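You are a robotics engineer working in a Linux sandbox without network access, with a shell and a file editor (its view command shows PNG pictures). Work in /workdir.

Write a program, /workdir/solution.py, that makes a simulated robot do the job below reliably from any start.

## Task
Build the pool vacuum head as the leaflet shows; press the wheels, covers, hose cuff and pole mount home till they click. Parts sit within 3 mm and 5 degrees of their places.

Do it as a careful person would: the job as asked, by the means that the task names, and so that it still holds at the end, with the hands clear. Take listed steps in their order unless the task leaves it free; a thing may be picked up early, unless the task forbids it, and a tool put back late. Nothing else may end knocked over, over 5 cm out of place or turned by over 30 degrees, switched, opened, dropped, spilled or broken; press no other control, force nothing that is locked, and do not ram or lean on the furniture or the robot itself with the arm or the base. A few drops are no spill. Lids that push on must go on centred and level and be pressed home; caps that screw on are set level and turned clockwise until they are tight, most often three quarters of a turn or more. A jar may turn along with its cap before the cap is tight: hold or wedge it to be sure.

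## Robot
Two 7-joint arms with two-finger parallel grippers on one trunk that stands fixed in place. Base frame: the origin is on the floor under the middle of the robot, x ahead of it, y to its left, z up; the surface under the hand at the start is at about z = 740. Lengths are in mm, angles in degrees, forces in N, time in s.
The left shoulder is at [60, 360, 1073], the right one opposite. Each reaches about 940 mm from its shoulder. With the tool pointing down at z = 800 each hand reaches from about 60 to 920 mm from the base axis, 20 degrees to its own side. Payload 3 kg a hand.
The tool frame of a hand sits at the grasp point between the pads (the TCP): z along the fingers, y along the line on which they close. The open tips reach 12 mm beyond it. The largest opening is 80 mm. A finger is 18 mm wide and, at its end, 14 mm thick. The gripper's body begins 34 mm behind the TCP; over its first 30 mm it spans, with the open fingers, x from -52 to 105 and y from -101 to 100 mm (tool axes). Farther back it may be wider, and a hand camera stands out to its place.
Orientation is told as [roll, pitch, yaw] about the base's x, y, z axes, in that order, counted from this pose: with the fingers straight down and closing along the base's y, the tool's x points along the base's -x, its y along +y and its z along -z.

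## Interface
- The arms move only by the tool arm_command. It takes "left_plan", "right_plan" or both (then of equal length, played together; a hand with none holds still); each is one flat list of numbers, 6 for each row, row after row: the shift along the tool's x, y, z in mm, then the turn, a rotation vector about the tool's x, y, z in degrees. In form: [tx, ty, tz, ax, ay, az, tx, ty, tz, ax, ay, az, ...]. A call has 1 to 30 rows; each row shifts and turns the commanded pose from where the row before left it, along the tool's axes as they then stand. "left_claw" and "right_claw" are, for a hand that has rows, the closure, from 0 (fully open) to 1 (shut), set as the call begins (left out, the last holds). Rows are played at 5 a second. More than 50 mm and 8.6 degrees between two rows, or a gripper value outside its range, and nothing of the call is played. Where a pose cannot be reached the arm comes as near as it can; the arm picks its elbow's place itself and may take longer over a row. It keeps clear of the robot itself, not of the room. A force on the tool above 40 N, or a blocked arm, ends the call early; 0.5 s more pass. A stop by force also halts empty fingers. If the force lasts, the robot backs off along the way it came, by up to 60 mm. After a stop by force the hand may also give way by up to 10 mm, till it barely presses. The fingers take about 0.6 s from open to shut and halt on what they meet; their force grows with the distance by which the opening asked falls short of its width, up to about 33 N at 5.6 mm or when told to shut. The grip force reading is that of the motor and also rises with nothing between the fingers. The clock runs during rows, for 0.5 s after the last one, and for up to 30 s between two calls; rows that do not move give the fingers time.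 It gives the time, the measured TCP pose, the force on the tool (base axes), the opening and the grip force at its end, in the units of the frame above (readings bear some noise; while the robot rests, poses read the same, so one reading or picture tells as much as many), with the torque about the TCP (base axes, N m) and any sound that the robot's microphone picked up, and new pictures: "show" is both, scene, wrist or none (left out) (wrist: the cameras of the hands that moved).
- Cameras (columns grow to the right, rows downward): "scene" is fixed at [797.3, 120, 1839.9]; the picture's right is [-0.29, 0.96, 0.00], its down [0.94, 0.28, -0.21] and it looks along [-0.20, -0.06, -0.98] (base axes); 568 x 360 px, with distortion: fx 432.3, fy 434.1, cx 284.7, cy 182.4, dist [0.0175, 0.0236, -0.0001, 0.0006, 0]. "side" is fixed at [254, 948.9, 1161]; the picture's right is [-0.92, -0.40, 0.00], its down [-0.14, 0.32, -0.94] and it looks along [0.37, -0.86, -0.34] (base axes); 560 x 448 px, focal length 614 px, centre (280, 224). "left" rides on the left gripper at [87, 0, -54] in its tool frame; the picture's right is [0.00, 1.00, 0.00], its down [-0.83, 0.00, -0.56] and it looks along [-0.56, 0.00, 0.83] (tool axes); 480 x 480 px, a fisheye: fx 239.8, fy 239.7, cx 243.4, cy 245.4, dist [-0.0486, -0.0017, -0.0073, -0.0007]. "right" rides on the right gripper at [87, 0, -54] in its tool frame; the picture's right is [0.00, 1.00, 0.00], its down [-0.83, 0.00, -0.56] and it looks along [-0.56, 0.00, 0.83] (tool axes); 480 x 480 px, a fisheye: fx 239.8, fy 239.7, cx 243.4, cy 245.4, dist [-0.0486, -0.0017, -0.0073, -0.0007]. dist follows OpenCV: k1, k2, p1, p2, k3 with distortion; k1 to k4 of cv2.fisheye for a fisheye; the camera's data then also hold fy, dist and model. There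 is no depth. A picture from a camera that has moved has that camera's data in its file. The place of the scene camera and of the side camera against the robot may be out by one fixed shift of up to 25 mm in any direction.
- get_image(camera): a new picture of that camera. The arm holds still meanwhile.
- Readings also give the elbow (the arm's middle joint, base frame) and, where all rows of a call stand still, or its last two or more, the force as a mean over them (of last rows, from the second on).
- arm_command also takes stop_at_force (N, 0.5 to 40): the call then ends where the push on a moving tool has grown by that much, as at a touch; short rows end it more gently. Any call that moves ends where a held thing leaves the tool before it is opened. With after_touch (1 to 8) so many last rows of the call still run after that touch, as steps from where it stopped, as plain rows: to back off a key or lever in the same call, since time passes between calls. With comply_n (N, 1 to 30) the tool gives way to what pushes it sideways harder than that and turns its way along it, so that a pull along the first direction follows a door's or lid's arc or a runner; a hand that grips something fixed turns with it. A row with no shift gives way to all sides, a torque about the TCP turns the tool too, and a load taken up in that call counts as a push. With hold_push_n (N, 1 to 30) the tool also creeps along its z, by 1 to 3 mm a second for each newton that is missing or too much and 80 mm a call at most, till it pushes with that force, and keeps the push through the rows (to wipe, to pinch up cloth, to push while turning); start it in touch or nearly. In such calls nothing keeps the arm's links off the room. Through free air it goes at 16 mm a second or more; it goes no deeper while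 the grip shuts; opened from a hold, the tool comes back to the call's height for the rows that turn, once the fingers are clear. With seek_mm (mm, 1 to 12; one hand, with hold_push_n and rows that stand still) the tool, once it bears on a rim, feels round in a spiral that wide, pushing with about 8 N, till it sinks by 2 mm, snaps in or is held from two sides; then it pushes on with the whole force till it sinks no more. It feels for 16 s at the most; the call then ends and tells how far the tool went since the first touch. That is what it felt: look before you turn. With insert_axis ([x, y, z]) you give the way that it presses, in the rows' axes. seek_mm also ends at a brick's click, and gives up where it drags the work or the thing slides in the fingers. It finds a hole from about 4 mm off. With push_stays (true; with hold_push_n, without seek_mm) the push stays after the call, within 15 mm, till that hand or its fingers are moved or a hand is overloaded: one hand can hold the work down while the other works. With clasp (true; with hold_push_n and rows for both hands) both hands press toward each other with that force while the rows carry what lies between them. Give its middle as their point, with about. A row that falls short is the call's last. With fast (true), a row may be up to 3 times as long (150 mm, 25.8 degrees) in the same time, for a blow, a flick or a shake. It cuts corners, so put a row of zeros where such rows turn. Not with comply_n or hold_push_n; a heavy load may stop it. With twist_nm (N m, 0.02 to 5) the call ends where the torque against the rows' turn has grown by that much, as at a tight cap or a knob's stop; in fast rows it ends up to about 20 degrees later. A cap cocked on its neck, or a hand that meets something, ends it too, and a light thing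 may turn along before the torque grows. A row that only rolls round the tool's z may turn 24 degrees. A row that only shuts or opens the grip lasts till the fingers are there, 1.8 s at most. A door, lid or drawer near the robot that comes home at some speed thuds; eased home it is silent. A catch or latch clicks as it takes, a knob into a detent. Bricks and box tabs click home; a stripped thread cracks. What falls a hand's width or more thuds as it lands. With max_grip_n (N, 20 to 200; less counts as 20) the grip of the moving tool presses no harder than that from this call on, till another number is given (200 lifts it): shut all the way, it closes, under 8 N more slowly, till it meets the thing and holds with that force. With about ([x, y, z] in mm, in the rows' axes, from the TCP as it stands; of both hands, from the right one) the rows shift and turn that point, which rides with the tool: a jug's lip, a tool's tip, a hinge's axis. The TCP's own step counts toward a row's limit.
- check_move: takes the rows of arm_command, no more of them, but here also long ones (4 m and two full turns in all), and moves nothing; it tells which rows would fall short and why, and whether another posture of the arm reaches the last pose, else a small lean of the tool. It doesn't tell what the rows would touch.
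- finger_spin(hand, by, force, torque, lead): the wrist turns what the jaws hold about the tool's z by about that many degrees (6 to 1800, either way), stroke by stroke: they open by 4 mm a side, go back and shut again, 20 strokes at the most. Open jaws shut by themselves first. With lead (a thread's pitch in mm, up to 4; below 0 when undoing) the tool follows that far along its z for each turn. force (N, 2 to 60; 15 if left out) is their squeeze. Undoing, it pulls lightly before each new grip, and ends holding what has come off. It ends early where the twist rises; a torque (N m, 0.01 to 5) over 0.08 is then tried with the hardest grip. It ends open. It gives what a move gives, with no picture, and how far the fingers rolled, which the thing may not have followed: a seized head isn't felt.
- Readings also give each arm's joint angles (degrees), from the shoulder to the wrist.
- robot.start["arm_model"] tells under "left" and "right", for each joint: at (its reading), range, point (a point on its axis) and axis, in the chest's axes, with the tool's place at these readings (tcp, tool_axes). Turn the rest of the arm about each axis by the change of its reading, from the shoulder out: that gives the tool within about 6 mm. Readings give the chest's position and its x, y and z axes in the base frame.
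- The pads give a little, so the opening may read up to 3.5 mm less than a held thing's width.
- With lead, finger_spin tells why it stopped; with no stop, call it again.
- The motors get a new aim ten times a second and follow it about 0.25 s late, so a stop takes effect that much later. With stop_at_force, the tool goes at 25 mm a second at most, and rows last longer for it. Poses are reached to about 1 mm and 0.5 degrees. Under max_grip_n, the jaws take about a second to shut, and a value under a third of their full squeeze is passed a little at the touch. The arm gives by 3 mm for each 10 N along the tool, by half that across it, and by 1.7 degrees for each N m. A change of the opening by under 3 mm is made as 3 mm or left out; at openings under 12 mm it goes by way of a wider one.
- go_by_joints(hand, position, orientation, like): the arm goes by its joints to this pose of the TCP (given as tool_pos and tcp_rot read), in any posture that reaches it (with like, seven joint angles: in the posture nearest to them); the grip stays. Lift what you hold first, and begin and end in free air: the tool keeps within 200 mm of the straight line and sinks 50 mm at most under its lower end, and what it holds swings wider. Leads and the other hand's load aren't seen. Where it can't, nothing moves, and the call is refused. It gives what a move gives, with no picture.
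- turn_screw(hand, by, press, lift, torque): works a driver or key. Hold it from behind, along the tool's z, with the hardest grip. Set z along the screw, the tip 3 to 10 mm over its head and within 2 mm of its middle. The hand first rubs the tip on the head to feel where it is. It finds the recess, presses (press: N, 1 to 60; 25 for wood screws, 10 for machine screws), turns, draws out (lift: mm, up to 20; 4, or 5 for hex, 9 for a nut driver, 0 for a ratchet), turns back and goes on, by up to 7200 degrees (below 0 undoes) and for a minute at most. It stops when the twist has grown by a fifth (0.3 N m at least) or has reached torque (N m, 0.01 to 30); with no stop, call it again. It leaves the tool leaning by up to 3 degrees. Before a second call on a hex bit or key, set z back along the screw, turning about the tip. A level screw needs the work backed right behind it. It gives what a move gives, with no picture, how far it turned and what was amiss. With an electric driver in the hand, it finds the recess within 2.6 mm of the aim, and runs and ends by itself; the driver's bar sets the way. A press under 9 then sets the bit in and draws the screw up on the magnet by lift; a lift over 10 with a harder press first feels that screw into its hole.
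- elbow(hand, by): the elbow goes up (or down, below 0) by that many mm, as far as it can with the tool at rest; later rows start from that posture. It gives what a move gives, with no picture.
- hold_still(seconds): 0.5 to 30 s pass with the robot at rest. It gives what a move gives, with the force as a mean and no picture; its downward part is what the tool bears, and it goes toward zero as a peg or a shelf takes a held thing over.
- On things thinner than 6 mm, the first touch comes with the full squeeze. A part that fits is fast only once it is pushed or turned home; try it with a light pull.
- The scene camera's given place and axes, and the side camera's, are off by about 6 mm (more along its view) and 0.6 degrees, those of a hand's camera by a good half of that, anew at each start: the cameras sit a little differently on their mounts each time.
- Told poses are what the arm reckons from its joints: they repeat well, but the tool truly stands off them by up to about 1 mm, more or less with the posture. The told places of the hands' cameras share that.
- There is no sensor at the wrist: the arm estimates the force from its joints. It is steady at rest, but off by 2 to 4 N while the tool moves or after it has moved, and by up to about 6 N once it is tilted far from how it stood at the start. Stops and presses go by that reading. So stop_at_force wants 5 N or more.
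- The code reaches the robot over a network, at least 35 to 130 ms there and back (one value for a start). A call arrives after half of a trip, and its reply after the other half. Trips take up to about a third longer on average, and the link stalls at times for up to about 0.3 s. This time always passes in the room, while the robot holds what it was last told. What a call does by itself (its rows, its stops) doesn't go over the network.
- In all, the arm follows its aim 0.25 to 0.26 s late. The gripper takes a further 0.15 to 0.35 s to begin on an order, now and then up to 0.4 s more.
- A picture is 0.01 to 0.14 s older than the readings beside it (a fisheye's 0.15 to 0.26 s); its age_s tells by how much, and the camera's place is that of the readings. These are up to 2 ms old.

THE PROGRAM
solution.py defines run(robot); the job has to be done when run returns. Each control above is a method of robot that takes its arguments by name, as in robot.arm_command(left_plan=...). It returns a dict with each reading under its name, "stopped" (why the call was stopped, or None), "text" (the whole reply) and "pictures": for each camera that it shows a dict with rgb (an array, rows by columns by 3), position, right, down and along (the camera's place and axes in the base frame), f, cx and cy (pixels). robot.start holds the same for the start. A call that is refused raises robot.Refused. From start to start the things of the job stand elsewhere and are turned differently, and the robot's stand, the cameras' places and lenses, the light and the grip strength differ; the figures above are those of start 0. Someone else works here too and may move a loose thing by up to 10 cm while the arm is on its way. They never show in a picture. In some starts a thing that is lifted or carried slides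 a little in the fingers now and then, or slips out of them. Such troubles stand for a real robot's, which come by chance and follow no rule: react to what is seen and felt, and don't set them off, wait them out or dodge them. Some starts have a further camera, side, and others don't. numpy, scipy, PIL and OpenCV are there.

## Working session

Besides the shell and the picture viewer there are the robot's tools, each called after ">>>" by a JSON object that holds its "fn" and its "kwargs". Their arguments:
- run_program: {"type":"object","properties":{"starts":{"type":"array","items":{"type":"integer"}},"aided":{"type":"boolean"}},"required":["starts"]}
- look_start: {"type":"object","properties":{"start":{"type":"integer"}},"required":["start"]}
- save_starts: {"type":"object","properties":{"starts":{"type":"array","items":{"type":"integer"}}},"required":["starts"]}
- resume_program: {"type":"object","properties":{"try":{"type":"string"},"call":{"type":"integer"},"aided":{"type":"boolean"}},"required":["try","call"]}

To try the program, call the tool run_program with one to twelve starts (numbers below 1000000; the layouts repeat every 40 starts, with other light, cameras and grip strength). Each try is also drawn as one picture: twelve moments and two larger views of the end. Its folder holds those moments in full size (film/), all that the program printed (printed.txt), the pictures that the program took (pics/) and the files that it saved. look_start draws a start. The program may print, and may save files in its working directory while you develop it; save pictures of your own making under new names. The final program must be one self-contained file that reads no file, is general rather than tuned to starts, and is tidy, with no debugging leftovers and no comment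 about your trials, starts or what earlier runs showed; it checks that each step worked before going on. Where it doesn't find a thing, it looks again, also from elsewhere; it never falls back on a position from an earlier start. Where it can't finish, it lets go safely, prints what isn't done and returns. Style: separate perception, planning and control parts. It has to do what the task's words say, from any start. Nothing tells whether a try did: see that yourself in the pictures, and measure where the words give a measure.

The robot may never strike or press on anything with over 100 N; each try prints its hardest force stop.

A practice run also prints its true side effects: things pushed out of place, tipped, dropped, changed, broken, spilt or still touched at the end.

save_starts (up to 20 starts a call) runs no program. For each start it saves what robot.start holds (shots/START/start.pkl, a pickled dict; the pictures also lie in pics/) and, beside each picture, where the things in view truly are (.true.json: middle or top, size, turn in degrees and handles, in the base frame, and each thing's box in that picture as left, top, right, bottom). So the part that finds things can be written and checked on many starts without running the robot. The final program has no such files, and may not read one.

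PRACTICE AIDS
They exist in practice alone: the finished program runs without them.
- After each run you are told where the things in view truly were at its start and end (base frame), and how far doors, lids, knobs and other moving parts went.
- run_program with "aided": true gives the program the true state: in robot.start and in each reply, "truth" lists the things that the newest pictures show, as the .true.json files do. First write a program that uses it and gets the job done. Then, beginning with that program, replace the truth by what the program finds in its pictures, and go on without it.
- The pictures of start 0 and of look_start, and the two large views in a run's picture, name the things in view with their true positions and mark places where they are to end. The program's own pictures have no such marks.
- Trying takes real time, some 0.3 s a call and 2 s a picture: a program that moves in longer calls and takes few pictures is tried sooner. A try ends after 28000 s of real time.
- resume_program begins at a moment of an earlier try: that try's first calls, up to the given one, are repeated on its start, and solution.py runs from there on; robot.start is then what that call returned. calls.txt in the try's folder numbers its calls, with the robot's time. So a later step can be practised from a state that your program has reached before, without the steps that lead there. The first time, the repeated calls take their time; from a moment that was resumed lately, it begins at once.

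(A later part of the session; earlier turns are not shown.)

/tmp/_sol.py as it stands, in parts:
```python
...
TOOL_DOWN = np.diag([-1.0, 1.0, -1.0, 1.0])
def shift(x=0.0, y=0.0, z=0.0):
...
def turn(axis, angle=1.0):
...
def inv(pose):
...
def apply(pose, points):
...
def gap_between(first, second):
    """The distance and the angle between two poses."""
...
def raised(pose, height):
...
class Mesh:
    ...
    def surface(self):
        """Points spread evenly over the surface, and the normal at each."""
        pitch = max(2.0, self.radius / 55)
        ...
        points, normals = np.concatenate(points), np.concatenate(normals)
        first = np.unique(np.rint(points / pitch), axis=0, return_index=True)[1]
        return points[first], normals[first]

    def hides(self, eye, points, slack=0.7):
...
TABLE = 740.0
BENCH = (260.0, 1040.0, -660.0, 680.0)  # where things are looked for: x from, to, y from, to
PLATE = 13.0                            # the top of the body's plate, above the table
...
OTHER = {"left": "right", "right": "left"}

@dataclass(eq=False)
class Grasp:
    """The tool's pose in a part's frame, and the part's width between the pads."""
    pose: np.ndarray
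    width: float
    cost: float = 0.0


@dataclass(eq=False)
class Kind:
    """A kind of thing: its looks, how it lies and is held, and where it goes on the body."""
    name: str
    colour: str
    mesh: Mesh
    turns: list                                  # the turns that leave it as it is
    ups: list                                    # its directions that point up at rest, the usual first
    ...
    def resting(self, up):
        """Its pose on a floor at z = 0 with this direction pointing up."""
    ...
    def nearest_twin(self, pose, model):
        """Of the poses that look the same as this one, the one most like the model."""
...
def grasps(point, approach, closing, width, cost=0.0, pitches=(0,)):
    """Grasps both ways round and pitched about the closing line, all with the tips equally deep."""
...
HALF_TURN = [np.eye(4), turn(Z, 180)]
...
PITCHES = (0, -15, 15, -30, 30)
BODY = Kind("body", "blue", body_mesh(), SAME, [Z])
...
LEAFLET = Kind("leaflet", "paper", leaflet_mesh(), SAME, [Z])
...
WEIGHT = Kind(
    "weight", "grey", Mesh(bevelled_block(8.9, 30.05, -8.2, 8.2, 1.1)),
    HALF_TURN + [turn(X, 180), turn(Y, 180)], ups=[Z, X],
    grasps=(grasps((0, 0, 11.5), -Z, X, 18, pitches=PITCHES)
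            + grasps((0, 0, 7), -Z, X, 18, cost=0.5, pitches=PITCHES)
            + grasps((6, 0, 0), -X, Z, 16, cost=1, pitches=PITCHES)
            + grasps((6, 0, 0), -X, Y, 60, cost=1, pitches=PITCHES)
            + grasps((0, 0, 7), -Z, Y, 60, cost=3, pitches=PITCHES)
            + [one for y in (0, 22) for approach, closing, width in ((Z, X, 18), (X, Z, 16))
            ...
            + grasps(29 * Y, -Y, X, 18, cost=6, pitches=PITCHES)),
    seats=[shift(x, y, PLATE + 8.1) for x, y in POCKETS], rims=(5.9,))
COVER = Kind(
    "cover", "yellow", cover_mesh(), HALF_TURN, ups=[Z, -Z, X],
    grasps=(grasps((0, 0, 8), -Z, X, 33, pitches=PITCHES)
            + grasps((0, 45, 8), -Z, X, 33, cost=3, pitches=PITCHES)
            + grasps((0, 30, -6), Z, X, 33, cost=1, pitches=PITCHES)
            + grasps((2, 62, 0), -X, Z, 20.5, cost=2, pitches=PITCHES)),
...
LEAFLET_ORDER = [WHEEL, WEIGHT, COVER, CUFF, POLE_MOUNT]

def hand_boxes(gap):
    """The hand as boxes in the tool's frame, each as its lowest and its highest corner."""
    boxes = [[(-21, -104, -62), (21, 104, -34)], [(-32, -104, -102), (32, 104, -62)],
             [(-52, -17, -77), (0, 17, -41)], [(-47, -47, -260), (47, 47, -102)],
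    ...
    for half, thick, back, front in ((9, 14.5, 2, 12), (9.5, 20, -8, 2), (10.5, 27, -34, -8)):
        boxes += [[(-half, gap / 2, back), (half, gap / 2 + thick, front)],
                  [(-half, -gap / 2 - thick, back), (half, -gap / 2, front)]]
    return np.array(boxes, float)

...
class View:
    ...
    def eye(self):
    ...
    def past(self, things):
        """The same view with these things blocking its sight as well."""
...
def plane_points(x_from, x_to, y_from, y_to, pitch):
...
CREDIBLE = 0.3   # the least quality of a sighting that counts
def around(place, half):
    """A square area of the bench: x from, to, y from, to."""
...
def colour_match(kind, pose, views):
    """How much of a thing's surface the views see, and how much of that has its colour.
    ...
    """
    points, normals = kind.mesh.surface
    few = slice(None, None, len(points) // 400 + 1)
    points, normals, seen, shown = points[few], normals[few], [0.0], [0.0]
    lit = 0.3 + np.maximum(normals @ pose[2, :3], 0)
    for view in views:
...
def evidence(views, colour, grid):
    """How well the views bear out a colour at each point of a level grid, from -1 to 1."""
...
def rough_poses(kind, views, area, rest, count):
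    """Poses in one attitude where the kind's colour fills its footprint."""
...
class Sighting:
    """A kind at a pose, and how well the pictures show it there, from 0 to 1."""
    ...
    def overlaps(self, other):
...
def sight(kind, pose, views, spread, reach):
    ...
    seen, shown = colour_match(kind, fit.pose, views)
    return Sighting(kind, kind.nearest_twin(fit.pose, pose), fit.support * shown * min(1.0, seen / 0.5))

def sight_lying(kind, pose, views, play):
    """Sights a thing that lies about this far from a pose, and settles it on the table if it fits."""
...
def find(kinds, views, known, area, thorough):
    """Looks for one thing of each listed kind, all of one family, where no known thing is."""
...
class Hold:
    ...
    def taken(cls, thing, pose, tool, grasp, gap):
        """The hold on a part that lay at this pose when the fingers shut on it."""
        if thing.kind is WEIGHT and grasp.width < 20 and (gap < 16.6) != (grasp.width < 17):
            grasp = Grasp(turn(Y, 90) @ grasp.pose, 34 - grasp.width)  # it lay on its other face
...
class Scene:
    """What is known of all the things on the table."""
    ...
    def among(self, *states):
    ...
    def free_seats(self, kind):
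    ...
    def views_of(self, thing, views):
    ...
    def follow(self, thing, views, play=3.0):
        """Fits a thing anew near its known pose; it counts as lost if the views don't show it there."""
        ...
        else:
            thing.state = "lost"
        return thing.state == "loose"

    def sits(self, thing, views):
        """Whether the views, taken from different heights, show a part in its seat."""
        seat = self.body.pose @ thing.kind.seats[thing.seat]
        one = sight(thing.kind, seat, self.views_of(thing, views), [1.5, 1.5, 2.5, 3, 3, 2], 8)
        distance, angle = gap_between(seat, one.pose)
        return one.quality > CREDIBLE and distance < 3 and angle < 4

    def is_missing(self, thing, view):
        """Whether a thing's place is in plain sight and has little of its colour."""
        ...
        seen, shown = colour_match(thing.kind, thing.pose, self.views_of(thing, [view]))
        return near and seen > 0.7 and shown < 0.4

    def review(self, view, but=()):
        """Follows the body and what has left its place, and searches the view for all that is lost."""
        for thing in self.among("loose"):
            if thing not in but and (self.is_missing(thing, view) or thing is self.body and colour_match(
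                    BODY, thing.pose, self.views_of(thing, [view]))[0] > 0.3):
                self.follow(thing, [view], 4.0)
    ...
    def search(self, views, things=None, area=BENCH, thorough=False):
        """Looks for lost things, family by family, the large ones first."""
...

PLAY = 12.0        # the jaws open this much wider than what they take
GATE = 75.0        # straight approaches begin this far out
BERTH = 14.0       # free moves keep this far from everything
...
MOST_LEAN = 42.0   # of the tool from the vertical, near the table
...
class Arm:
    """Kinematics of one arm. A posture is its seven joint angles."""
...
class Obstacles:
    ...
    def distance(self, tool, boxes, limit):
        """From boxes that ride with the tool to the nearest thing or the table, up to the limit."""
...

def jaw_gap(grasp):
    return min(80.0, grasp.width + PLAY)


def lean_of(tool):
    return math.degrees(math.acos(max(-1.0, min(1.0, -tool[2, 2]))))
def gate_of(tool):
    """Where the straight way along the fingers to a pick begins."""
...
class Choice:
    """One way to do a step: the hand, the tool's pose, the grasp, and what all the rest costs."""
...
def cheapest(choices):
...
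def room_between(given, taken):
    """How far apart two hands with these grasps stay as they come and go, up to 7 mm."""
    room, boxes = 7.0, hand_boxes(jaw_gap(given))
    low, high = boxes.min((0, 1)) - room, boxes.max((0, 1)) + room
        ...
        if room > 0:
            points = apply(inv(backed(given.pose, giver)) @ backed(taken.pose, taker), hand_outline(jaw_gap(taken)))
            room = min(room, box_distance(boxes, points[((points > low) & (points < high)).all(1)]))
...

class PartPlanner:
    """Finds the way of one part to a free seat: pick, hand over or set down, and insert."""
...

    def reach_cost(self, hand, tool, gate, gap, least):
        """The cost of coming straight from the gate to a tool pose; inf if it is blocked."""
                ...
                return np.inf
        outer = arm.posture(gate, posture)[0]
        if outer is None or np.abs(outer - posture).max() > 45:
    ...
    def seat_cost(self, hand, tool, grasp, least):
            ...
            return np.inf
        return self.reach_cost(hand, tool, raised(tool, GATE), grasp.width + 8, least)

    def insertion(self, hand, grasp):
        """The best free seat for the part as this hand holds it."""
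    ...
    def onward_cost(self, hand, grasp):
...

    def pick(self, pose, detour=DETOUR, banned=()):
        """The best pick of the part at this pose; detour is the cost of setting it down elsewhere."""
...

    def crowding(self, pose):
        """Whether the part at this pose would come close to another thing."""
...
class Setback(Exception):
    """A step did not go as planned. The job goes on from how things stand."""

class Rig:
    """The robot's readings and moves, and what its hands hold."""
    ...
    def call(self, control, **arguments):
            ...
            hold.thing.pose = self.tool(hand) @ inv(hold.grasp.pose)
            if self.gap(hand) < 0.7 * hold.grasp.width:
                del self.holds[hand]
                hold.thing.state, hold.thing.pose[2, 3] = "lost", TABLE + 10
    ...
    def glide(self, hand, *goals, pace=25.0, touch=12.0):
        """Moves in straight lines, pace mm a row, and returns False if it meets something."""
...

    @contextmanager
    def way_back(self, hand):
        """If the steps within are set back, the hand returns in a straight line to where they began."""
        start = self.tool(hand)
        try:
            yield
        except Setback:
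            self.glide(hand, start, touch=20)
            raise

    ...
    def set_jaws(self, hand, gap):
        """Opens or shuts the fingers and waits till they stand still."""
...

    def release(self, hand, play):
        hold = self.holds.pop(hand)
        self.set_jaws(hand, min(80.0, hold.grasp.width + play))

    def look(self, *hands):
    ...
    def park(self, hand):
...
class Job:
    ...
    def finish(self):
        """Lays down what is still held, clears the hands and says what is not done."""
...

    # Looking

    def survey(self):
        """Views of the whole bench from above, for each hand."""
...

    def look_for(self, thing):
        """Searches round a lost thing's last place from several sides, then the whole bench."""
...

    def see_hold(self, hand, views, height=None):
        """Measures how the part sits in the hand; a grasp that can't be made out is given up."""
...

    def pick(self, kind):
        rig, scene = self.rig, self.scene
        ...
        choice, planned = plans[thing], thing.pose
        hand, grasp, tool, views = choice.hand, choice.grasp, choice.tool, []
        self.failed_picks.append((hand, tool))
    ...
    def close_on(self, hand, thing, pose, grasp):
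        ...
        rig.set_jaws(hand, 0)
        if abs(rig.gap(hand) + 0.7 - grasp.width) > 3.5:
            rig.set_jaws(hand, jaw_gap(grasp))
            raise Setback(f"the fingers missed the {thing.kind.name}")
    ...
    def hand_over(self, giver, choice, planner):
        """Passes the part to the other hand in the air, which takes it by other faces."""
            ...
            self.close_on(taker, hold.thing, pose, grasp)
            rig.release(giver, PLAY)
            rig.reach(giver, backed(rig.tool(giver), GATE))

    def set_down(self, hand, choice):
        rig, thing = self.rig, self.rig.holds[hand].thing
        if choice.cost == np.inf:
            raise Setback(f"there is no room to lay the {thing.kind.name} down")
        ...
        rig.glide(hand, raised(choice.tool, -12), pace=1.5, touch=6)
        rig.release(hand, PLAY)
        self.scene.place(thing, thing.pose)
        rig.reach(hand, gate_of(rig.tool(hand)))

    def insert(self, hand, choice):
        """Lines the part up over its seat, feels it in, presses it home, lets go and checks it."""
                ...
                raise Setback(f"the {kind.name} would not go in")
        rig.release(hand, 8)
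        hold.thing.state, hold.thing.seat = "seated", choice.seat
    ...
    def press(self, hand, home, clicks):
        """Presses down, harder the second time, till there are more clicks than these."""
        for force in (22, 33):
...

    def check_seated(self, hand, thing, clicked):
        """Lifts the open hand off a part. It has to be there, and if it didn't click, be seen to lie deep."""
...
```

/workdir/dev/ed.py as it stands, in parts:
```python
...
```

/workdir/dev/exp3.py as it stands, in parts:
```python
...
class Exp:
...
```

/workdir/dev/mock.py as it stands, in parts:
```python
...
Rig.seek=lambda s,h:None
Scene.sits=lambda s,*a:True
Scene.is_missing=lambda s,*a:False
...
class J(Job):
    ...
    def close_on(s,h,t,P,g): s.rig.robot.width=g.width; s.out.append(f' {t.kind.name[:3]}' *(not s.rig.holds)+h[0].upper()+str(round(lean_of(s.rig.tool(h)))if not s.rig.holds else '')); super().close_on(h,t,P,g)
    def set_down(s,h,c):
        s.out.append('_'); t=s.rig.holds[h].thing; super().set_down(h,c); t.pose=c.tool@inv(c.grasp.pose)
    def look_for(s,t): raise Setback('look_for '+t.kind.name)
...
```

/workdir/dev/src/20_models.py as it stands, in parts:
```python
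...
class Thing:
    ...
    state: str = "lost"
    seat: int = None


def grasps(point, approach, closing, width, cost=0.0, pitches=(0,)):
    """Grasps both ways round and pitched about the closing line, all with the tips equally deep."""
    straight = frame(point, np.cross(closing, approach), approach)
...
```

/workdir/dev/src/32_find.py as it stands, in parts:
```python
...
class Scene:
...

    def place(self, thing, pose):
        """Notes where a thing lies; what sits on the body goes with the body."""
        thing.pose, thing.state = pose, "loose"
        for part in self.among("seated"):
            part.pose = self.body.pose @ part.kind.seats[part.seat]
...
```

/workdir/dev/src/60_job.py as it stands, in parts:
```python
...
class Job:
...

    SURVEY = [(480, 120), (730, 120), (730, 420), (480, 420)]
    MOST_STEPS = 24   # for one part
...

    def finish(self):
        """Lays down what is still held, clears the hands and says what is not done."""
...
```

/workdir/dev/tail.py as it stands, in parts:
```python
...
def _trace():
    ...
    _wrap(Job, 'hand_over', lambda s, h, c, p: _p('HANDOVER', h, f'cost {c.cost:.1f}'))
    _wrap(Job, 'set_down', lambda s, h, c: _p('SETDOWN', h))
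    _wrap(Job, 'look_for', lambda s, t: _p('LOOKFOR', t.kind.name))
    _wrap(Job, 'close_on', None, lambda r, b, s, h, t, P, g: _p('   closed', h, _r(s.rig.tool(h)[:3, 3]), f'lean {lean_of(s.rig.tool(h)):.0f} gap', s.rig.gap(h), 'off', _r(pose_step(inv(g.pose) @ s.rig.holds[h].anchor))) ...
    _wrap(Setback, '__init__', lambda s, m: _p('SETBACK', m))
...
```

```bash
cd /workdir/dev; cp -r src /tmp/src_before_rescue; cat > t.py <<'E'
from ed import *
# geometry: shuffled surface
sub(G,'''        """Points spread evenly over the surface, and the normal at each."""''','''        """Points spread evenly over the surface, in random order, and the normal at each."""''')
sub(G,'''        first = np.unique(np.rint(points / pitch), axis=0, return_index=True)[1]
''','''        first = np.unique(np.rint(points / pitch), axis=0, return_index=True)[1]
        first = np.random.default_rng(0).permutation(first)
''')
# models
sub(M,"BENCH = (260.0, 1040.0, -660.0, 680.0)","BENCH = (150.0, 1040.0, -730.0, 730.0)")
between(M,'''    """The tool's pose in a part's frame, and the part's width''','''@dataclass(eq=False)
class Kind''','''    """The tool's pose in a part's frame, and the part's width between the pads."""
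    pose: np.ndarray
    width: float
    cost: float = 0.0
    rough: bool = False   # the pads don't square the part, so it can only be laid down again

    @property
    def gap(self):
        """How far the jaws are open on their way to the part."""
        return min(80.0, self.width + (7.0 if self.rough else 12.0))


''')
between(M,'''            + grasps((0, 0, 7), -Z, Y, 60, cost=3, pitches=PITCHES)''','''    seats=[shift(x, y, PLATE + 8.1)''','''            + grasps((0, 0, 7), -Z, Y, 60, cost=3, pitches=PITCHES)),
''')
sub(M,'''def hand_boxes(gap):
    """The hand as boxes in the tool's frame, each as its lowest and its highest corner."""
''','''def hand_boxes(gap, shut=None):
    """The hand as boxes in the tool's frame, each as its lowest and its highest corner.

    With shut, the fingers' boxes take in their way from the one opening to the other.
    """
    inner, outer = (gap if shut is None else shut) / 2, gap / 2
''')
sub(M,'''        boxes += [[(-half, gap / 2, back), (half, gap / 2 + thick, front)],
                  [(-half, -gap / 2 - thick, back), (half, -gap / 2, front)]]''','''        boxes += [[(-half, inner, back), (half, outer + thick, front)],
                  [(-half, -outer - thick, back), (half, -inner, front)]]''')
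# find
sub(F,'''    points, normals = kind.mesh.surface
    few = slice(None, None, len(points) // 400 + 1)
    points, normals, seen, shown = points[few], normals[few], [0.0], [0.0]
''','''    points, normals = (values[:500] for values in kind.mesh.surface)
    seen, shown = [0.0], [0.0]
''')
sub(F,'''    return Sighting(kind, kind.nearest_twin(fit.pose, pose), fit.support * shown * min(1.0, seen / 0.5))''','''    enough = 0.15 if kind is BODY else 0.5
    return Sighting(kind, kind.nearest_twin(fit.pose, pose), fit.support * shown * min(1.0, seen / enough))''')
sub(F,'''        if thing.kind is WEIGHT and grasp.width < 20''','''        if grasp.rough:
            return cls(thing, Grasp(inv(pose) @ tool, gap, rough=True), inv(pose) @ tool, tries=0)
        if thing.kind is WEIGHT and grasp.width < 20''')
sub(F,'''        """Whether the views, taken from different heights, show a part in its seat."""''','''        """Whether the views, taken from different heights, show a part in its seat and not on top of it."""''')
sub(F,'''        distance, angle = gap_between(seat, one.pose)
        return one.quality > CREDIBLE and distance < 3 and angle < 4
''','''        distance, angle = gap_between(seat, one.pose)
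        return one.quality > CREDIBLE and distance < 6 and angle < 4 and one.pose[2, 3] < seat[2, 3] + 2.2
''')
sub(F,"return near and seen > 0.7 and shown < 0.4","return near and seen > 0.7 and shown < 0.3")
# planning
sub(P,"PLAY = 12.0        # the jaws open this much wider than what they take\n","")
sub(P,'''def jaw_gap(grasp):
    return min(80.0, grasp.width + PLAY)


''','')
s=open(P).read().replace('jaw_gap(given)','given.gap').replace('jaw_gap(taken)','taken.gap'); open(P,'w').write(s)
sub(P,'''class PartPlanner:''','''def rough_grasps(kind, pose):
    """Yields grasps from above on a part however it lies, the firmest first."""
    leans = [np.eye(4)] + [turn(turn(Z, heading)[:3, 0], lean) for lean in (20, 36) for heading in range(0, 360, 45)]
    found = []
    for lean, yaw in itertools.product(leans, range(0, 180, 15)):
        axes = inv(pose) @ shift(*pose[:3, 3]) @ lean @ turn(Z, yaw) @ TOOL_DOWN
        points = apply(inv(axes), kind.mesh.surface[0][:2000])
        for along, depth in itertools.product((0, -10, 10, -22, 22, -45, 45), (26, 18, 12, 8)):
            column = points[np.abs(points[:, 0] - along) < 9]
            tips = column[:, 2].min(initial=np.inf) + depth
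            held = column[column[:, 2] < tips]
            core = held[(np.abs(held[:, 0] - along) < 6) & (held[:, 2] < tips - 3), 1]
            if len(core) > 8 and 8 < np.ptp(held[:, 1]) < 68:
                low, high = held[:, 1].min(), held[:, 1].max()
                first, second = held[held[:, 1] < low + 1].mean(0), held[held[:, 1] > high - 1].mean(0)
                wedge, skew = high - low - np.ptp(core), np.hypot(*(second - first)[::2]) / (high - low)
                cost = (0.6 * wedge ** 2 + 10 * skew ** 2 + (np.hypot(along, (low + high) / 2) / 12) ** 2
                        + (14 / depth) ** 2 + (lean_of(lean @ TOOL_DOWN) / 20) ** 2)
                found.append((cost, axes @ shift(along, (low + high) / 2, tips - 12), high - low))
    for cost, grip, width in sorted(found, key=lambda one: one[0])[:1500]:
        yield from (Grasp(grip @ twin, width, cost, rough=True) for twin in HALF_TURN)


class PartPlanner:''')
between(P,"    def reach_cost(self","        outer = arm.posture(gate, posture)[0]",'''    def reach_cost(self, hand, tool, gate, grasp, least):
        """The cost of coming straight from the gate to a tool pose and working the jaws there.

        It is inf if that leaves less room than the least.
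        """
        if lean_of(tool) > MOST_LEAN:
            return np.inf
        arm, boxes, room = self.arms[hand], hand_boxes(grasp.gap, grasp.width), 6.0
        for share in (0, 0.2, 0.45, 0.7, 1):
            room = min(room, self.obstacles.distance(shift(*share * (gate - tool)[:3, 3]) @ tool, boxes, 6))
            if room < least:
                return np.inf
        posture, strain = arm.posture(tool)
        if posture is None:
            return np.inf
''')
sub(P,"raised(tool, GATE), grasp.width + 8, least)","raised(tool, GATE), grasp, least)")
between(P,"    def pick(self, pose","    def crowding",'''    def take_cost(self, hand, tool, grasp, failed):
        """The cost of reaching a part, raised for each pick like it that has failed."""
        return (self.reach_cost(hand, tool, gate_of(tool), grasp, 1.2)
                + sum(6 for side, other in failed if side == hand and max(gap_between(other, tool)) < 12))

    def pick(self, pose, detour=DETOUR, failed=()):
        """The best pick of the part at this pose; detour is the cost of setting it down elsewhere."""
        best = Choice()
        for grasp, hand in itertools.product(sorted(self.kind.grasps, key=lambda one: one.cost), self.arms):
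            tools = sorted((pose @ twin @ grasp.pose for twin in self.kind.turns), key=lean_of)
            if grasp.cost >= best.cost or lean_of(tools[0]) > MOST_LEAN:
                continue
            reach = cheapest(Choice(self.take_cost(hand, tool, grasp, failed), tool=tool)
                             for tool in tools if grasp.cost + (lean_of(tool) / 20) ** 2 < best.cost)
            if grasp.cost + reach.cost < best.cost:
                cost = grasp.cost + reach.cost + min(self.onward_cost(hand, grasp), detour)
                best = cheapest([best, Choice(cost, hand, reach.tool, grasp)])
        for grasp in rough_grasps(self.kind, pose) if best.cost > detour + 8 else ():
            if detour + 8 + grasp.cost >= best.cost:
                break
            tool = pose @ grasp.pose
            best = cheapest([best] + [Choice(detour + 5 + grasp.cost + self.take_cost(hand, tool, grasp, failed),
                                             hand, tool, grasp) for hand in self.arms])
        return best

    def set_down(self, hand, grasp):
        """Where to lay the held part on the table so that it can be taken well from there."""
        hanging = TOOL_DOWN @ inv(grasp.pose)
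        hanging = raised(hanging, -min(apply(hanging, self.kind.mesh.corners)[:, 2].min(), -14))
        hanging[:2, 3] = 0
        settled = min((self.kind.resting(up) @ twin for up in self.kind.ups for twin in self.kind.turns),
                      key=lambda pose: lean_of(pose @ grasp.pose))
        fallback = Choice()
        for spot in itertools.islice(self.free_spots(), 8):
            for rest in (settled, hanging):
                tools = [shift(*spot, TABLE) @ turn(Z, yaw) @ rest @ grasp.pose for yaw in range(0, 360, 30)]
                choices = [Choice(self.reach_cost(hand, tool, raised(tool, GATE), grasp, 0.5), hand, tool, grasp)
                           for tool in tools]
                choices = sorted((one for one in choices if one.cost < np.inf), key=lambda one: one.cost)
                for choice in choices[:2]:
                    if rest is hanging or self.pick(choice.tool @ inv(grasp.pose), np.inf).cost < self.DETOUR:
                        return choice
                if choices:
                    fallback = cheapest([fallback] + choices)
                    break
        return fallback

    def free_spots(self):
        """Yields places of bare table that lie well apart, the roomiest and handiest first."""
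        spots = plane_points(360, 780, -380, 380, 20).reshape(-1, 3) + (TABLE + 12) * Z
        room = np.minimum(self.obstacles.tree.query(spots)[0] - self.kind.mesh.radius, 60)
        order, given = np.argsort(np.linalg.norm(spots[:, :2] - (480, 0), axis=1) / 8 - room), []
        for spot in spots[order][room[order] > 15, :2]:
            if all(np.linalg.norm(spot - other) > 70 for other in given):
                given.append(spot)
                yield spot

''')
# control
sub(K,'''            if self.gap(hand) < 0.7 * hold.grasp.width:
''','''            if self.gap(hand) < 4:
''')
sub(K,'''    def release(self, hand, play):
        hold = self.holds.pop(hand)
        self.set_jaws(hand, min(80.0, hold.grasp.width + play))
''','''    def release(self, hand):
        self.set_jaws(hand, self.holds.pop(hand).grasp.gap)
''')
s=open(J).read().replace('jaw_gap(grasp)','grasp.gap').replace('release(giver, PLAY)','release(giver)').replace('release(hand, PLAY)','release(hand)').replace('release(hand, 8)','release(hand)'); open(J,'w').write(s)
E
python t.py; cat > t.py <<'E'
from lib import *
for f,n in (('014_start48',270),('014_start53',147),('013_start46',276),('013_start46',356),('013_start46',405),('013_start20',187),('013_start20',479),('013_start9',488),('013_start5',993)):
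    R=Run(f); sc=R.scene(min(k for k in R.states if k>=n)); st=R.log[0][2]; arms={h:Arm(st['arm_model'][h],st['chest position']) for h in OTHER}
    kind=next(k for k in LEAFLET_ORDER if sc.free_seats(k) and any(t.kind is k for t in sc.among('loose')))
    for t in sc.among('loose'):
        if t.kind is kind:
            t0=time.time(); c=PartPlanner(arms,sc,t).pick(t.pose)
            print(f,n,kind.name,t.pose[:3,3].round(),t.pose[2,:3].round(2),f'cost {c.cost:.1f}',c.grasp and (c.grasp.rough,round(c.grasp.width),round(c.grasp.cost,1),round(lean_of(c.tool))),f'{time.time()-t0:.1f}s')
E
python t.py
```

```text
014_start48 270 weight [621. -39. 749.] [ 1.  0. -0.] cost inf None 18.4s
014_start53 147 wheel [906. 456. 754.] [-0.08 -0.37  0.92] cost 35.0 (True, 44, np.float64(1.7), 20) 2.7s
013_start46 276 weight [ 823. -137.  748.] [-0.  0.  1.] cost 3.4 (False, 18, 0.6, 15) 0.8s
013_start46 276 weight [564.  -5. 749.] [-0.01 -0.    1.  ] cost 1.8 (False, 18, 0.0, 0) 0.8s
013_start46 276 weight [573. -83. 748.] [-0.  0.  1.] cost 1.8 (False, 18, 0.0, 0) 0.8s
013_start46 276 weight [481.  40. 748.] [0. 0. 1.] cost 1.7 (False, 18, 0.0, 0) 0.9s
013_start46 356 cover [ 683. -223.  750.] [0. 0. 1.] cost 1.0 (False, 33, 0.0, 0) 0.1s
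013_start46 356 cover [ 769. -393.  750.] [-0.01  0.    1.  ] cost 1.0 (False, 33, 0.0, 0) 0.1s
013_start46 405 hose cuff [569.  43. 761.] [ 1.    0.01 -0.07] cost 9.7 (False, 38, 0.0, 4) 1.9s
013_start20 187 weight [505.  22. 748.] [0. 0. 1.] cost 1.7 (False, 18, 0.0, 0) 0.9s
013_start20 187 weight [703. -44. 748.] [-0.  0.  1.] cost 1.7 (False, 18, 0.0, 0) 0.9s
013_start20 187 weight [531. 172. 749.] [-0.01  0.    1.  ] cost 1.8 (False, 18, 0.0, 1) 1.0s
013_start20 187 weight [ 711. -150.  749.] [0. 0. 1.] cost 1.8 (False, 18, 0.0, 0) 0.9s
013_start20 479 hose cuff [775. 217. 761.] [ 1.    0.03 -0.08] cost 9.8 (False, 38, 0.0, 5) 1.5s
013_start9 488 cover [ 494. -227.  751.] [-0.  0.  1.] cost 1.4 (False, 33, 0.0, 0) 0.2s
013_start9 488 cover [483. -31. 750.] [0. 0. 1.] cost 1.6 (False, 33, 0.0, 0) 0.2s
013_start5 993 cover [599. -34. 769.] [-0.56 -0.01  0.83] cost 35.7 (True, 47, np.float64(4.0), 20) 0.8s
```

```bash
cd /workdir/dev; cat > t.py <<'E'
from lib import *
for f,n in (('013_start46',276),('013_start46',356),('013_start46',405),('013_start20',187),('013_start20',479),('013_start9',488)):
    R=Run(f); sc=R.scene(n); old=R.scene(n-1); st=R.log[0][2]; arms={h:Arm(st['arm_model'][h],st['chest position']) for h in OTHER}
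    todo=[t for t,o in zip(sc.things,old.things) if t.state=='seated' and o.state!='seated']
    for t in todo: t.state='loose'
    for t in todo:
            t0=time.time(); c=PartPlanner(arms,sc,t).pick(t.pose); tr=R.log[n][2].get('truth') or []
            e=min([(np.linalg.norm(t.pose[:3,3]-x['centre']).round(),x['centre'],x['tilt']) for x in tr if NAMES[x['name']] is t.kind],default=None)
            print(f,n,t.kind.name,t.pose[:3,3].round(),t.pose[2,:3].round(2),f'cost {c.cost:.1f}',c.grasp and (c.grasp.rough,round(c.grasp.width),float(round(c.grasp.cost,1)),round(lean_of(c.tool))),f'{time.time()-t0:.1f}s',e)
E
python t.py
```

```text
013_start46 276 wheel [938. 436. 760.] [ 0.15 -0.45  0.88] cost 39.5 (True, 43, 4.6, 36) 10.7s (np.float64(267.0), [790.0, 214.0, 763.0], 35)
013_start46 356 weight [564.  -5. 749.] [-0.01 -0.    1.  ] cost 41.9 (True, 25, 9.6, 20) 7.5s (np.float64(2.0), [562.0, -4.0, 748.0], 0)
013_start46 356 weight [580. -21. 749.] [ 1.   -0.    0.01] cost 34.7 (True, 62, 3.1, 20) 1.2s (np.float64(1.0), [581.0, -21.0, 749.0], 90)
013_start46 356 weight [725. 145. 759.] [ 0.99  0.01 -0.12] cost 34.1 (True, 62, 2.4, 20) 1.2s (np.float64(4.0), [726.0, 143.0, 762.0], 90)
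013_start46 405 cover [733. 197. 772.] [0.65 0.   0.76] cost 35.9 (True, 32, 3.4, 20) 0.5s (np.float64(0.0), [733.0, 197.0, 772.0], 136)
013_start46 405 cover [673.  16. 772.] [-0.54 -0.01  0.84] cost 39.7 (True, 36, 7.3, 20) 1.9s (np.float64(1.0), [673.0, 15.0, 772.0], 144)
013_start20 187 wheel [743.  16. 755.] [-0.1  -0.37  0.92] cost 31.5 (True, 44, 0.3, 0) 1.0s (np.float64(1.0), [743.0, 15.0, 755.0], 74)
013_start20 479 cover [542. 188. 763.] [-0.5   0.06 -0.86] cost 33.2 (True, 37, 1.5, 20) 0.4s (np.float64(7.0), [549.0, 189.0, 766.0], 77)
013_start20 479 cover [666. 218. 766.] [ 0.19 -0.    0.98] cost 35.2 (True, 34, 3.2, 20) 1.0s (np.float64(1.0), [666.0, 218.0, 766.0], 168)
013_start9 488 weight [469. 190. 759.] [0.09 0.2  0.98] cost 31.8 (True, 63, 0.6, 0) 0.5s (np.float64(3.0), [468.0, 191.0, 761.0], 0)
```

```bash
cd /workdir/dev; cat > t.py <<'E'
from ed import *
sub(M,'''    seat: int = None


def grasps''','''    seat: int = None
    vain_searches: int = 0


def grasps''')
sub(F,'''        thing.pose, thing.state = pose, "loose"
''','''        thing.pose, thing.state, thing.vain_searches = pose, "loose", 0
''')
sub(F,'''    def place(self, thing, pose):''','''    def next_kind(self):
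        """What the leaflet fits next; None when all is fitted."""
        return next((kind for kind in LEAFLET_ORDER if self.free_seats(kind)), None)

    def lies_on_body(self, thing):
        return (np.abs((inv(self.body.pose) @ thing.pose)[:2, 3]) < (160, 90)).all()

    def place(self, thing, pose):''')
between(J,"    SURVEY = ","    def finish(self):",'''    SURVEY = [(350, 120), (530, 120), (730, 120), (730, 420), (530, 450), (350, 450)]
    MOST_STEPS = 24   # for one part

    def __init__(self, robot):
        self.scene = Scene()
        self.rig = Rig(robot, self.scene)
        self.failed_picks = []
        self.headings = itertools.count(0, 137)
        self.inspected = None

    def build(self):
        scene = self.scene
        if self.persist(self.take_stock, lambda: scene.among("loose")[2:], 3):
            for count in range(1, sum(len(kind.seats) for kind in LEAFLET_ORDER) + 1):
                if not self.persist(self.advance, lambda: len(scene.among("seated")) >= count, self.MOST_STEPS):
                    return

    def persist(self, step, done, most):
        """Repeats a step, whatever sets it back, till the aim is reached; tells whether it was."""
        for _ in range(most):
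            with noting_setbacks():
                step()
            if done():
                return True
        return False

    def advance(self):
        """Does the next step that brings the leaflet's next part nearer to its seat."""
        if self.scene.body.state == "lost":
            return self.look_for(self.scene.body)
        if not self.rig.holds:
            if self.scene.next_kind() is COVER and not self.weights_inspected:
                return self.inspect_weights()
            return self.pick(self.scene.next_kind())
        (hand, hold), = self.rig.holds.items()
        planner = PartPlanner(self.rig.arms, self.scene, hold.thing)
        hold.tries -= 1
        if hold.tries >= 0:
            direct = planner.insertion(hand, hold.grasp)
            handover = planner.handover(hand, hold.grasp) if direct.cost > planner.HANDOVER else Choice()
            if direct.cost <= min(handover.cost, planner.DETOUR + 10):
                return self.insert(hand, direct)
            if handover.cost <= planner.DETOUR + 10:
                return self.hand_over(hand, handover, planner)
        return self.set_down(hand, planner.set_down(hand, hold.grasp))

''')
E
sed -n 1,10p /dev/null; grep -n "persist" src/*.py
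```

```text
src/60_job.py:21:        if not self.persist(self.take_stock, lambda: scene.among("loose")[2:], 3):
src/60_job.py:24:            if not self.persist(self.advance, lambda: len(scene.among("seated")) > count, self.MOST_STEPS):
src/60_job.py:27:    def persist(self, step, done, most):
src/60_job.py:60:            self.persist(lambda: self.set_down(hand, planner.set_down(hand, hold.grasp)),
src/60_job.py:63:            self.persist(lambda: self.rig.park(hand), lambda: True, 1)
src/60_job.py:148:            self.persist(lambda: self.look_for(lost[0]), lambda: True, 1)
```

```bash
cd /workdir/dev; cat > t.py <<'E'
from ed import *
sub(M,'''    seat: int = None


def grasps''','''    seat: int = None
    vain_searches: int = 0


def grasps''')
sub(F,'''        thing.pose, thing.state = pose, "loose"
''','''        thing.pose, thing.state, thing.vain_searches = pose, "loose", 0
''')
sub(F,'''    def place(self, thing, pose):''','''    def next_kind(self):
        """What the leaflet fits next."""
        return next(kind for kind in LEAFLET_ORDER if self.free_seats(kind))

    def lies_on_body(self, thing):
        return (np.abs((inv(self.body.pose) @ thing.pose)[:2, 3]) < (160, 90)).all()

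    def place(self, thing, pose):''')
sub(F,'''    def is_missing(self, thing, view):''','''    def share_seen(self, thing, views):
        return colour_match(thing.kind, thing.pose, self.views_of(thing, views))[0]

    def is_missing(self, thing, view):''')
sub(F,'''            if thing not in but and (self.is_missing(thing, view) or thing is self.body and colour_match(
                    BODY, thing.pose, self.views_of(thing, [view]))[0] > 0.3):''','''            if thing not in but and (self.is_missing(thing, view)
                                     or thing is self.body and self.share_seen(thing, [view]) > 0.35):''')
sub(K,'''class Rig:''','''@contextmanager
def noting_setbacks():
    try:
        yield
    except Setback as setback:
        print(f"Setback: {setback}.")


class Rig:''')
between(J,"    SURVEY = ","    # Looking",'''    SURVEY = [(350, 120), (530, 120), (730, 120), (730, 420), (530, 450), (350, 450)]
    MOST_STEPS = 30      # for one part
    MOST_SEARCHES = 4    # of the whole bench, for one thing

    def __init__(self, robot):
        self.scene = Scene()
        self.rig = Rig(robot, self.scene)
        self.failed_picks = []
        self.headings = itertools.count(0, 137)

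    def build(self):
        scene = self.scene
        if self.persist(self.take_stock, lambda: scene.among("loose")[2:], 3):
            for count in range(sum(len(kind.seats) for kind in LEAFLET_ORDER)):
                if not self.persist(self.advance, lambda: len(scene.among("seated")) > count, self.MOST_STEPS):
                    return

    def persist(self, step, done, most):
        """Repeats a step, whatever sets it back, till the aim is reached; tells whether it was."""
        for _ in range(most):
            with noting_setbacks():
                step()
            if done():
                return True
        return False

    def advance(self):
        """Does the next step that brings the leaflet's next part nearer to its seat."""
        if self.scene.body.state == "lost":
            return self.look_for(self.scene.body)
        if not self.rig.holds:
            if self.scene.next_kind() is COVER:
                self.inspect_weights()
            return self.pick(self.scene.next_kind())
        (hand, hold), = self.rig.holds.items()
        planner = PartPlanner(self.rig.arms, self.scene, hold.thing)
        hold.tries -= 1
        if hold.tries >= 0:
            direct = planner.insertion(hand, hold.grasp)
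            handover = planner.handover(hand, hold.grasp) if direct.cost > planner.HANDOVER else Choice()
            if direct.cost <= min(handover.cost, planner.DETOUR + 10):
                return self.insert(hand, direct)
            if handover.cost <= planner.DETOUR + 10:
                return self.hand_over(hand, handover, planner)
        return self.set_down(hand)

    def finish(self):
        """Lays down what is still held, clears the hands and says what is not done."""
        for hand in list(self.rig.holds):
            self.persist(lambda: self.set_down(hand), lambda: hand not in self.rig.holds, 3)
        for hand in OTHER:
            with noting_setbacks():
                self.rig.park(hand)
        missing = [f"{len(self.scene.free_seats(kind))} x {kind.name}"
                   for kind in LEAFLET_ORDER if self.scene.free_seats(kind)]
        print("Not fitted: " + ", ".join(missing) + "." if missing else "The vacuum head is built.")

''')
between(J,"    def look_for(self","    def see_hold(",'''    def hand_for(self, place):
        """The hand to look at a place with: the one that is busy anyway, or else the nearer one."""
        return next(iter(self.rig.holds), "left" if place[1] > 0 else "right")

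    def look_for(self, thing):
        """Searches round a lost thing's last place from several sides, then the whole bench."""
        if thing.vain_searches == self.MOST_SEARCHES:
            raise Setback(f"a {thing.kind.name} is gone")
        views = []
        if thing.pose is not None:
            place = np.r_[np.clip(thing.pose[:2, 3], (300, -600), (850, 600)), TABLE]
            for height in (200, 150, 150):
                with suppress(Setback):
                    views.append(self.view_of(self.hand_for(place), place, height, next(self.headings) % 240 - 120))
                    self.scene.review(views[-1], but=[thing])
                if len(views) > 1:
                    self.scene.search(views, [thing], around(place, 200), thorough=True)
                if thing.state != "lost":
                    return
        views += sum(self.survey().values(), [])
        self.scene.search(views, thorough=True)
        if thing.state == "lost":
            thing.vain_searches += 1
            raise Setback(f"a {thing.kind.name} is nowhere to be seen")

    def inspect_weights(self):
        """The weights merely lie in their pockets, so they are looked at again before they are covered."""
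        scene, place = self.scene, self.scene.body.pose[:3, 3]
        views = [self.view_of(self.hand_for(place), place, 140, next(self.headings) % 90 - side) for side in (0, 90)]
        if not scene.follow(scene.body, views):
            raise Setback("the body is no longer where it was")
        for thing in scene.among("seated"):
            if thing.kind is WEIGHT and scene.share_seen(thing, views) > 0.8 and not scene.sits(thing, views):
                thing.state = "lost"

''')
between(J,"    def pick(self, kind)","        hand, grasp, tool, views",'''    def choose_part(self, kind):
        """The part of a kind to take next, and how; one that has fallen on the body goes first."""
        scene = self.scene
        for thing in scene.among("lost"):
            if thing.kind is kind and thing.state == "lost":
                with noting_setbacks():
                    self.look_for(thing)
        plans = {thing: PartPlanner(self.rig.arms, scene, thing).pick(thing.pose, failed=self.failed_picks)
                 for thing in scene.among("loose") if thing.kind is kind}
        thing = min(plans, key=lambda one: plans[one].cost - 100 * scene.lies_on_body(one), default=None)
        if thing is None or plans[thing].cost == np.inf:
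            for thing in plans:
                thing.state = "lost"
            raise Setback(f"no {kind.name} can be taken")
        return thing, plans[thing]

    def pick(self, kind):
        """Comes down on a part, correcting the aim from two pictures on the way, grips and lifts it."""
        rig, scene = self.rig, self.scene
        thing, choice = self.choose_part(kind)
        planned = thing.pose
''')
sub(J,"gate_of(tool), grasp.gap, 0.3) == np.inf","gate_of(tool), grasp, -1.0) == np.inf")
sub(J,'''        if abs(rig.gap(hand) + 0.7 - grasp.width) > 3.5:
''','''        if not (0.5 * grasp.width if grasp.rough else grasp.width - 4.2) < rig.gap(hand) < grasp.width + 3:
''')
sub(J,'''    def set_down(self, hand, choice):
        rig, thing = self.rig, self.rig.holds[hand].thing
''','''    def set_down(self, hand):
        """Lays the held part on bare table. How it comes to rest there has to be seen anew."""
        rig, thing = self.rig, self.rig.holds[hand].thing
        choice = PartPlanner(rig.arms, self.scene, thing).set_down(hand, rig.holds[hand].grasp)
''')
sub(J,'''        self.scene.place(thing, thing.pose)
        rig.reach(hand, gate_of''','''        thing.state = "lost"
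        rig.reach(hand, gate_of''')
between(J,'''        """Presses down, harder''','''    def check_seated''','''        """Presses down, harder each time, till there are more clicks than these."""
        for force in (22, 31, 35):
            if self.rig.clicks == clicks:
                self.rig.glide(hand, raised(home, -22), pace=1.0, touch=force)

''')
sub('tail.py',"lambda s, h, c: _p('SETDOWN', h)","lambda s, h: _p('SETDOWN', h)")
sub('tail.py',"f'lean {lean_of(s.rig.tool(h)):.0f} gap'","'ROUGH' * g.rough, f'w {g.width:.0f} lean {lean_of(s.rig.tool(h)):.0f} gap'")
sub('mock.py',"def set_down(s,h,c):\n        s.out.append('_'); t=s.rig.holds[h].thing; super().set_down(h,c); t.pose=c.tool@inv(c.grasp.pose)","def set_down(s,h):\n        s.out.append('_'); o=s.rig.holds[h]; t=o.thing; c=PartPlanner(s.rig.arms,s.scene,t).set_down(h,o.grasp); super().set_down(h); s.scene.place(t,c.tool@inv(c.grasp.pose))")
sub('mock.py',"Scene.sits=","Scene.share_seen=lambda s,*a:0\nScene.sits=")
E
python t.py; (python mock.py 24 25 26 27 28 29 30 31 > /tmp/m1.txt 2>&1 &) ; cat > t.py <<'E'
from lib import *
# body re-find with everything seated, shifted belief; weights' inspection
R=Run('014_start54'); L=[n for n in R.looks() if 365<n<392]; print(L)
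views=[R.view(n) for n in L]
for d in ((0,0,0),(60,-50,0),(-30,80,15),(90,0,-20)):
    sc=R.scene(L[0]); P=sc.body.pose; sc.place(sc.body,shift(d[0],d[1])@P@turn(Z,d[2])); sc.body.state='lost'
    f=find([BODY],views[:3],sc.among('loose','seated'),around(P[:3,3],200),True)
    print(d,[(round(o.quality,2),np.round(gap_between(o.pose,P),1)) for o in f])
R=Run('014_start50'); L=[n for n in R.looks() if 262<n<330]
for a,b in zip(L,L[1:]):
    sc=R.scene(a); sc.body.state='loose'; vs=[R.view(a),R.view(b)]
    if max(np.linalg.norm(v.eye-sc.body.pose[:3,3]) for v in vs)>330: continue
    ok=sc.follow(sc.body,vs); print(a,b,ok,[(round(sc.share_seen(t,vs),1),bool(sc.sits(t,vs))) for t in sc.among('seated') if t.kind is WEIGHT])
E
python t.py 2>&1 | sed 's/np.float64//g'
```

```text
[367, 369, 371, 374, 376, 378, 380, 383, 385, 387, 389, 391]
(0, 0, 0) []
(60, -50, 0) []
(-30, 80, 15) []
(90, 0, -20) []
265 267 True [((1.0), False), ((1.0), False), ((1.0), False), ((1.0), False)]
267 269 True [((0.8), False), ((1.0), False), ((1.0), False), ((1.0), False)]
279 281 True [((1.0), False), ((1.0), False), ((1.0), False), ((1.0), False)]
281 283 True [((1.0), False), ((1.0), False), ((1.0), False), ((1.0), False)]
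293 295 True [((0.3), False), ((1.0), False), ((1.0), False), ((1.0), False)]
295 297 True [((1.0), True), ((1.0), False), ((1.0), True), ((1.0), False)]
297 299 True [((1.0), True), ((0.7), False), ((1.0), True), (0.0, False)]
299 302 True [((1.0), False), (0.0, False), ((1.0), False), (0.0, False)]
302 304 True [((1.0), False), ((1.0), False), ((1.0), False), ((1.0), False)]
304 306 True [((1.0), False), ((1.0), False), ((1.0), False), ((0.5), False)]
316 318 True [((1.0), False), ((1.0), False), ((1.0), False), ((1.0), False)]
318 320 True [((0.6), False), ((1.0), False), ((0.5), False), ((1.0), False)]
320 322 True [((1.0), False), ((1.0), True), ((1.0), False), ((1.0), False)]
322 324 True [((0.8), False), ((1.0), True), (0.0, False), ((1.0), True)]
324 327 True [(0.0, False), ((1.0), True), (0.0, False), ((1.0), False)]
327 329 True [((1.0), False), ((1.0), False), ((1.0), False), ((1.0), False)]
```

```bash
cd /workdir/dev; cat > t.py <<'E'
from lib import *
R=Run('014_start54'); L=[367,369,371]
views=[R.view(n) for n in L]; sc=R.scene(L[0]); P=sc.body.pose; sc.body.state='lost'
known=sc.among('loose','seated'); ov=[v.past(known) for v in views]
rp=rough_poses(BODY,views,around(P[:3,3],200),raised(BODY.resting(Z),TABLE),2); print([np.round(gap_between(p,P)) for p in rp])
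s=sight_lying(BODY,P,ov,10); print(s.quality, colour_match(BODY,P,ov), [ (s.overlaps(t),t.kind.name) for t in known if t.kind is LEAFLET])
grid=plane_points(*around(P[:3,3],360),3.7)+TABLE*Z
e=evidence(views,'blue',grid)
sheet([v.rgb for v in views]+[cv2.resize(((e+1)*127).astype(np.uint8),(480,480))],4)
E
python t.py 2>&1 | sed 's/np.float64//g'; cat /tmp/m1.txt
```

```text
[]
0.8024225748316279 ((0.6058165310581521), (0.8958021071901008)) [(False, 'leaflet')]
```

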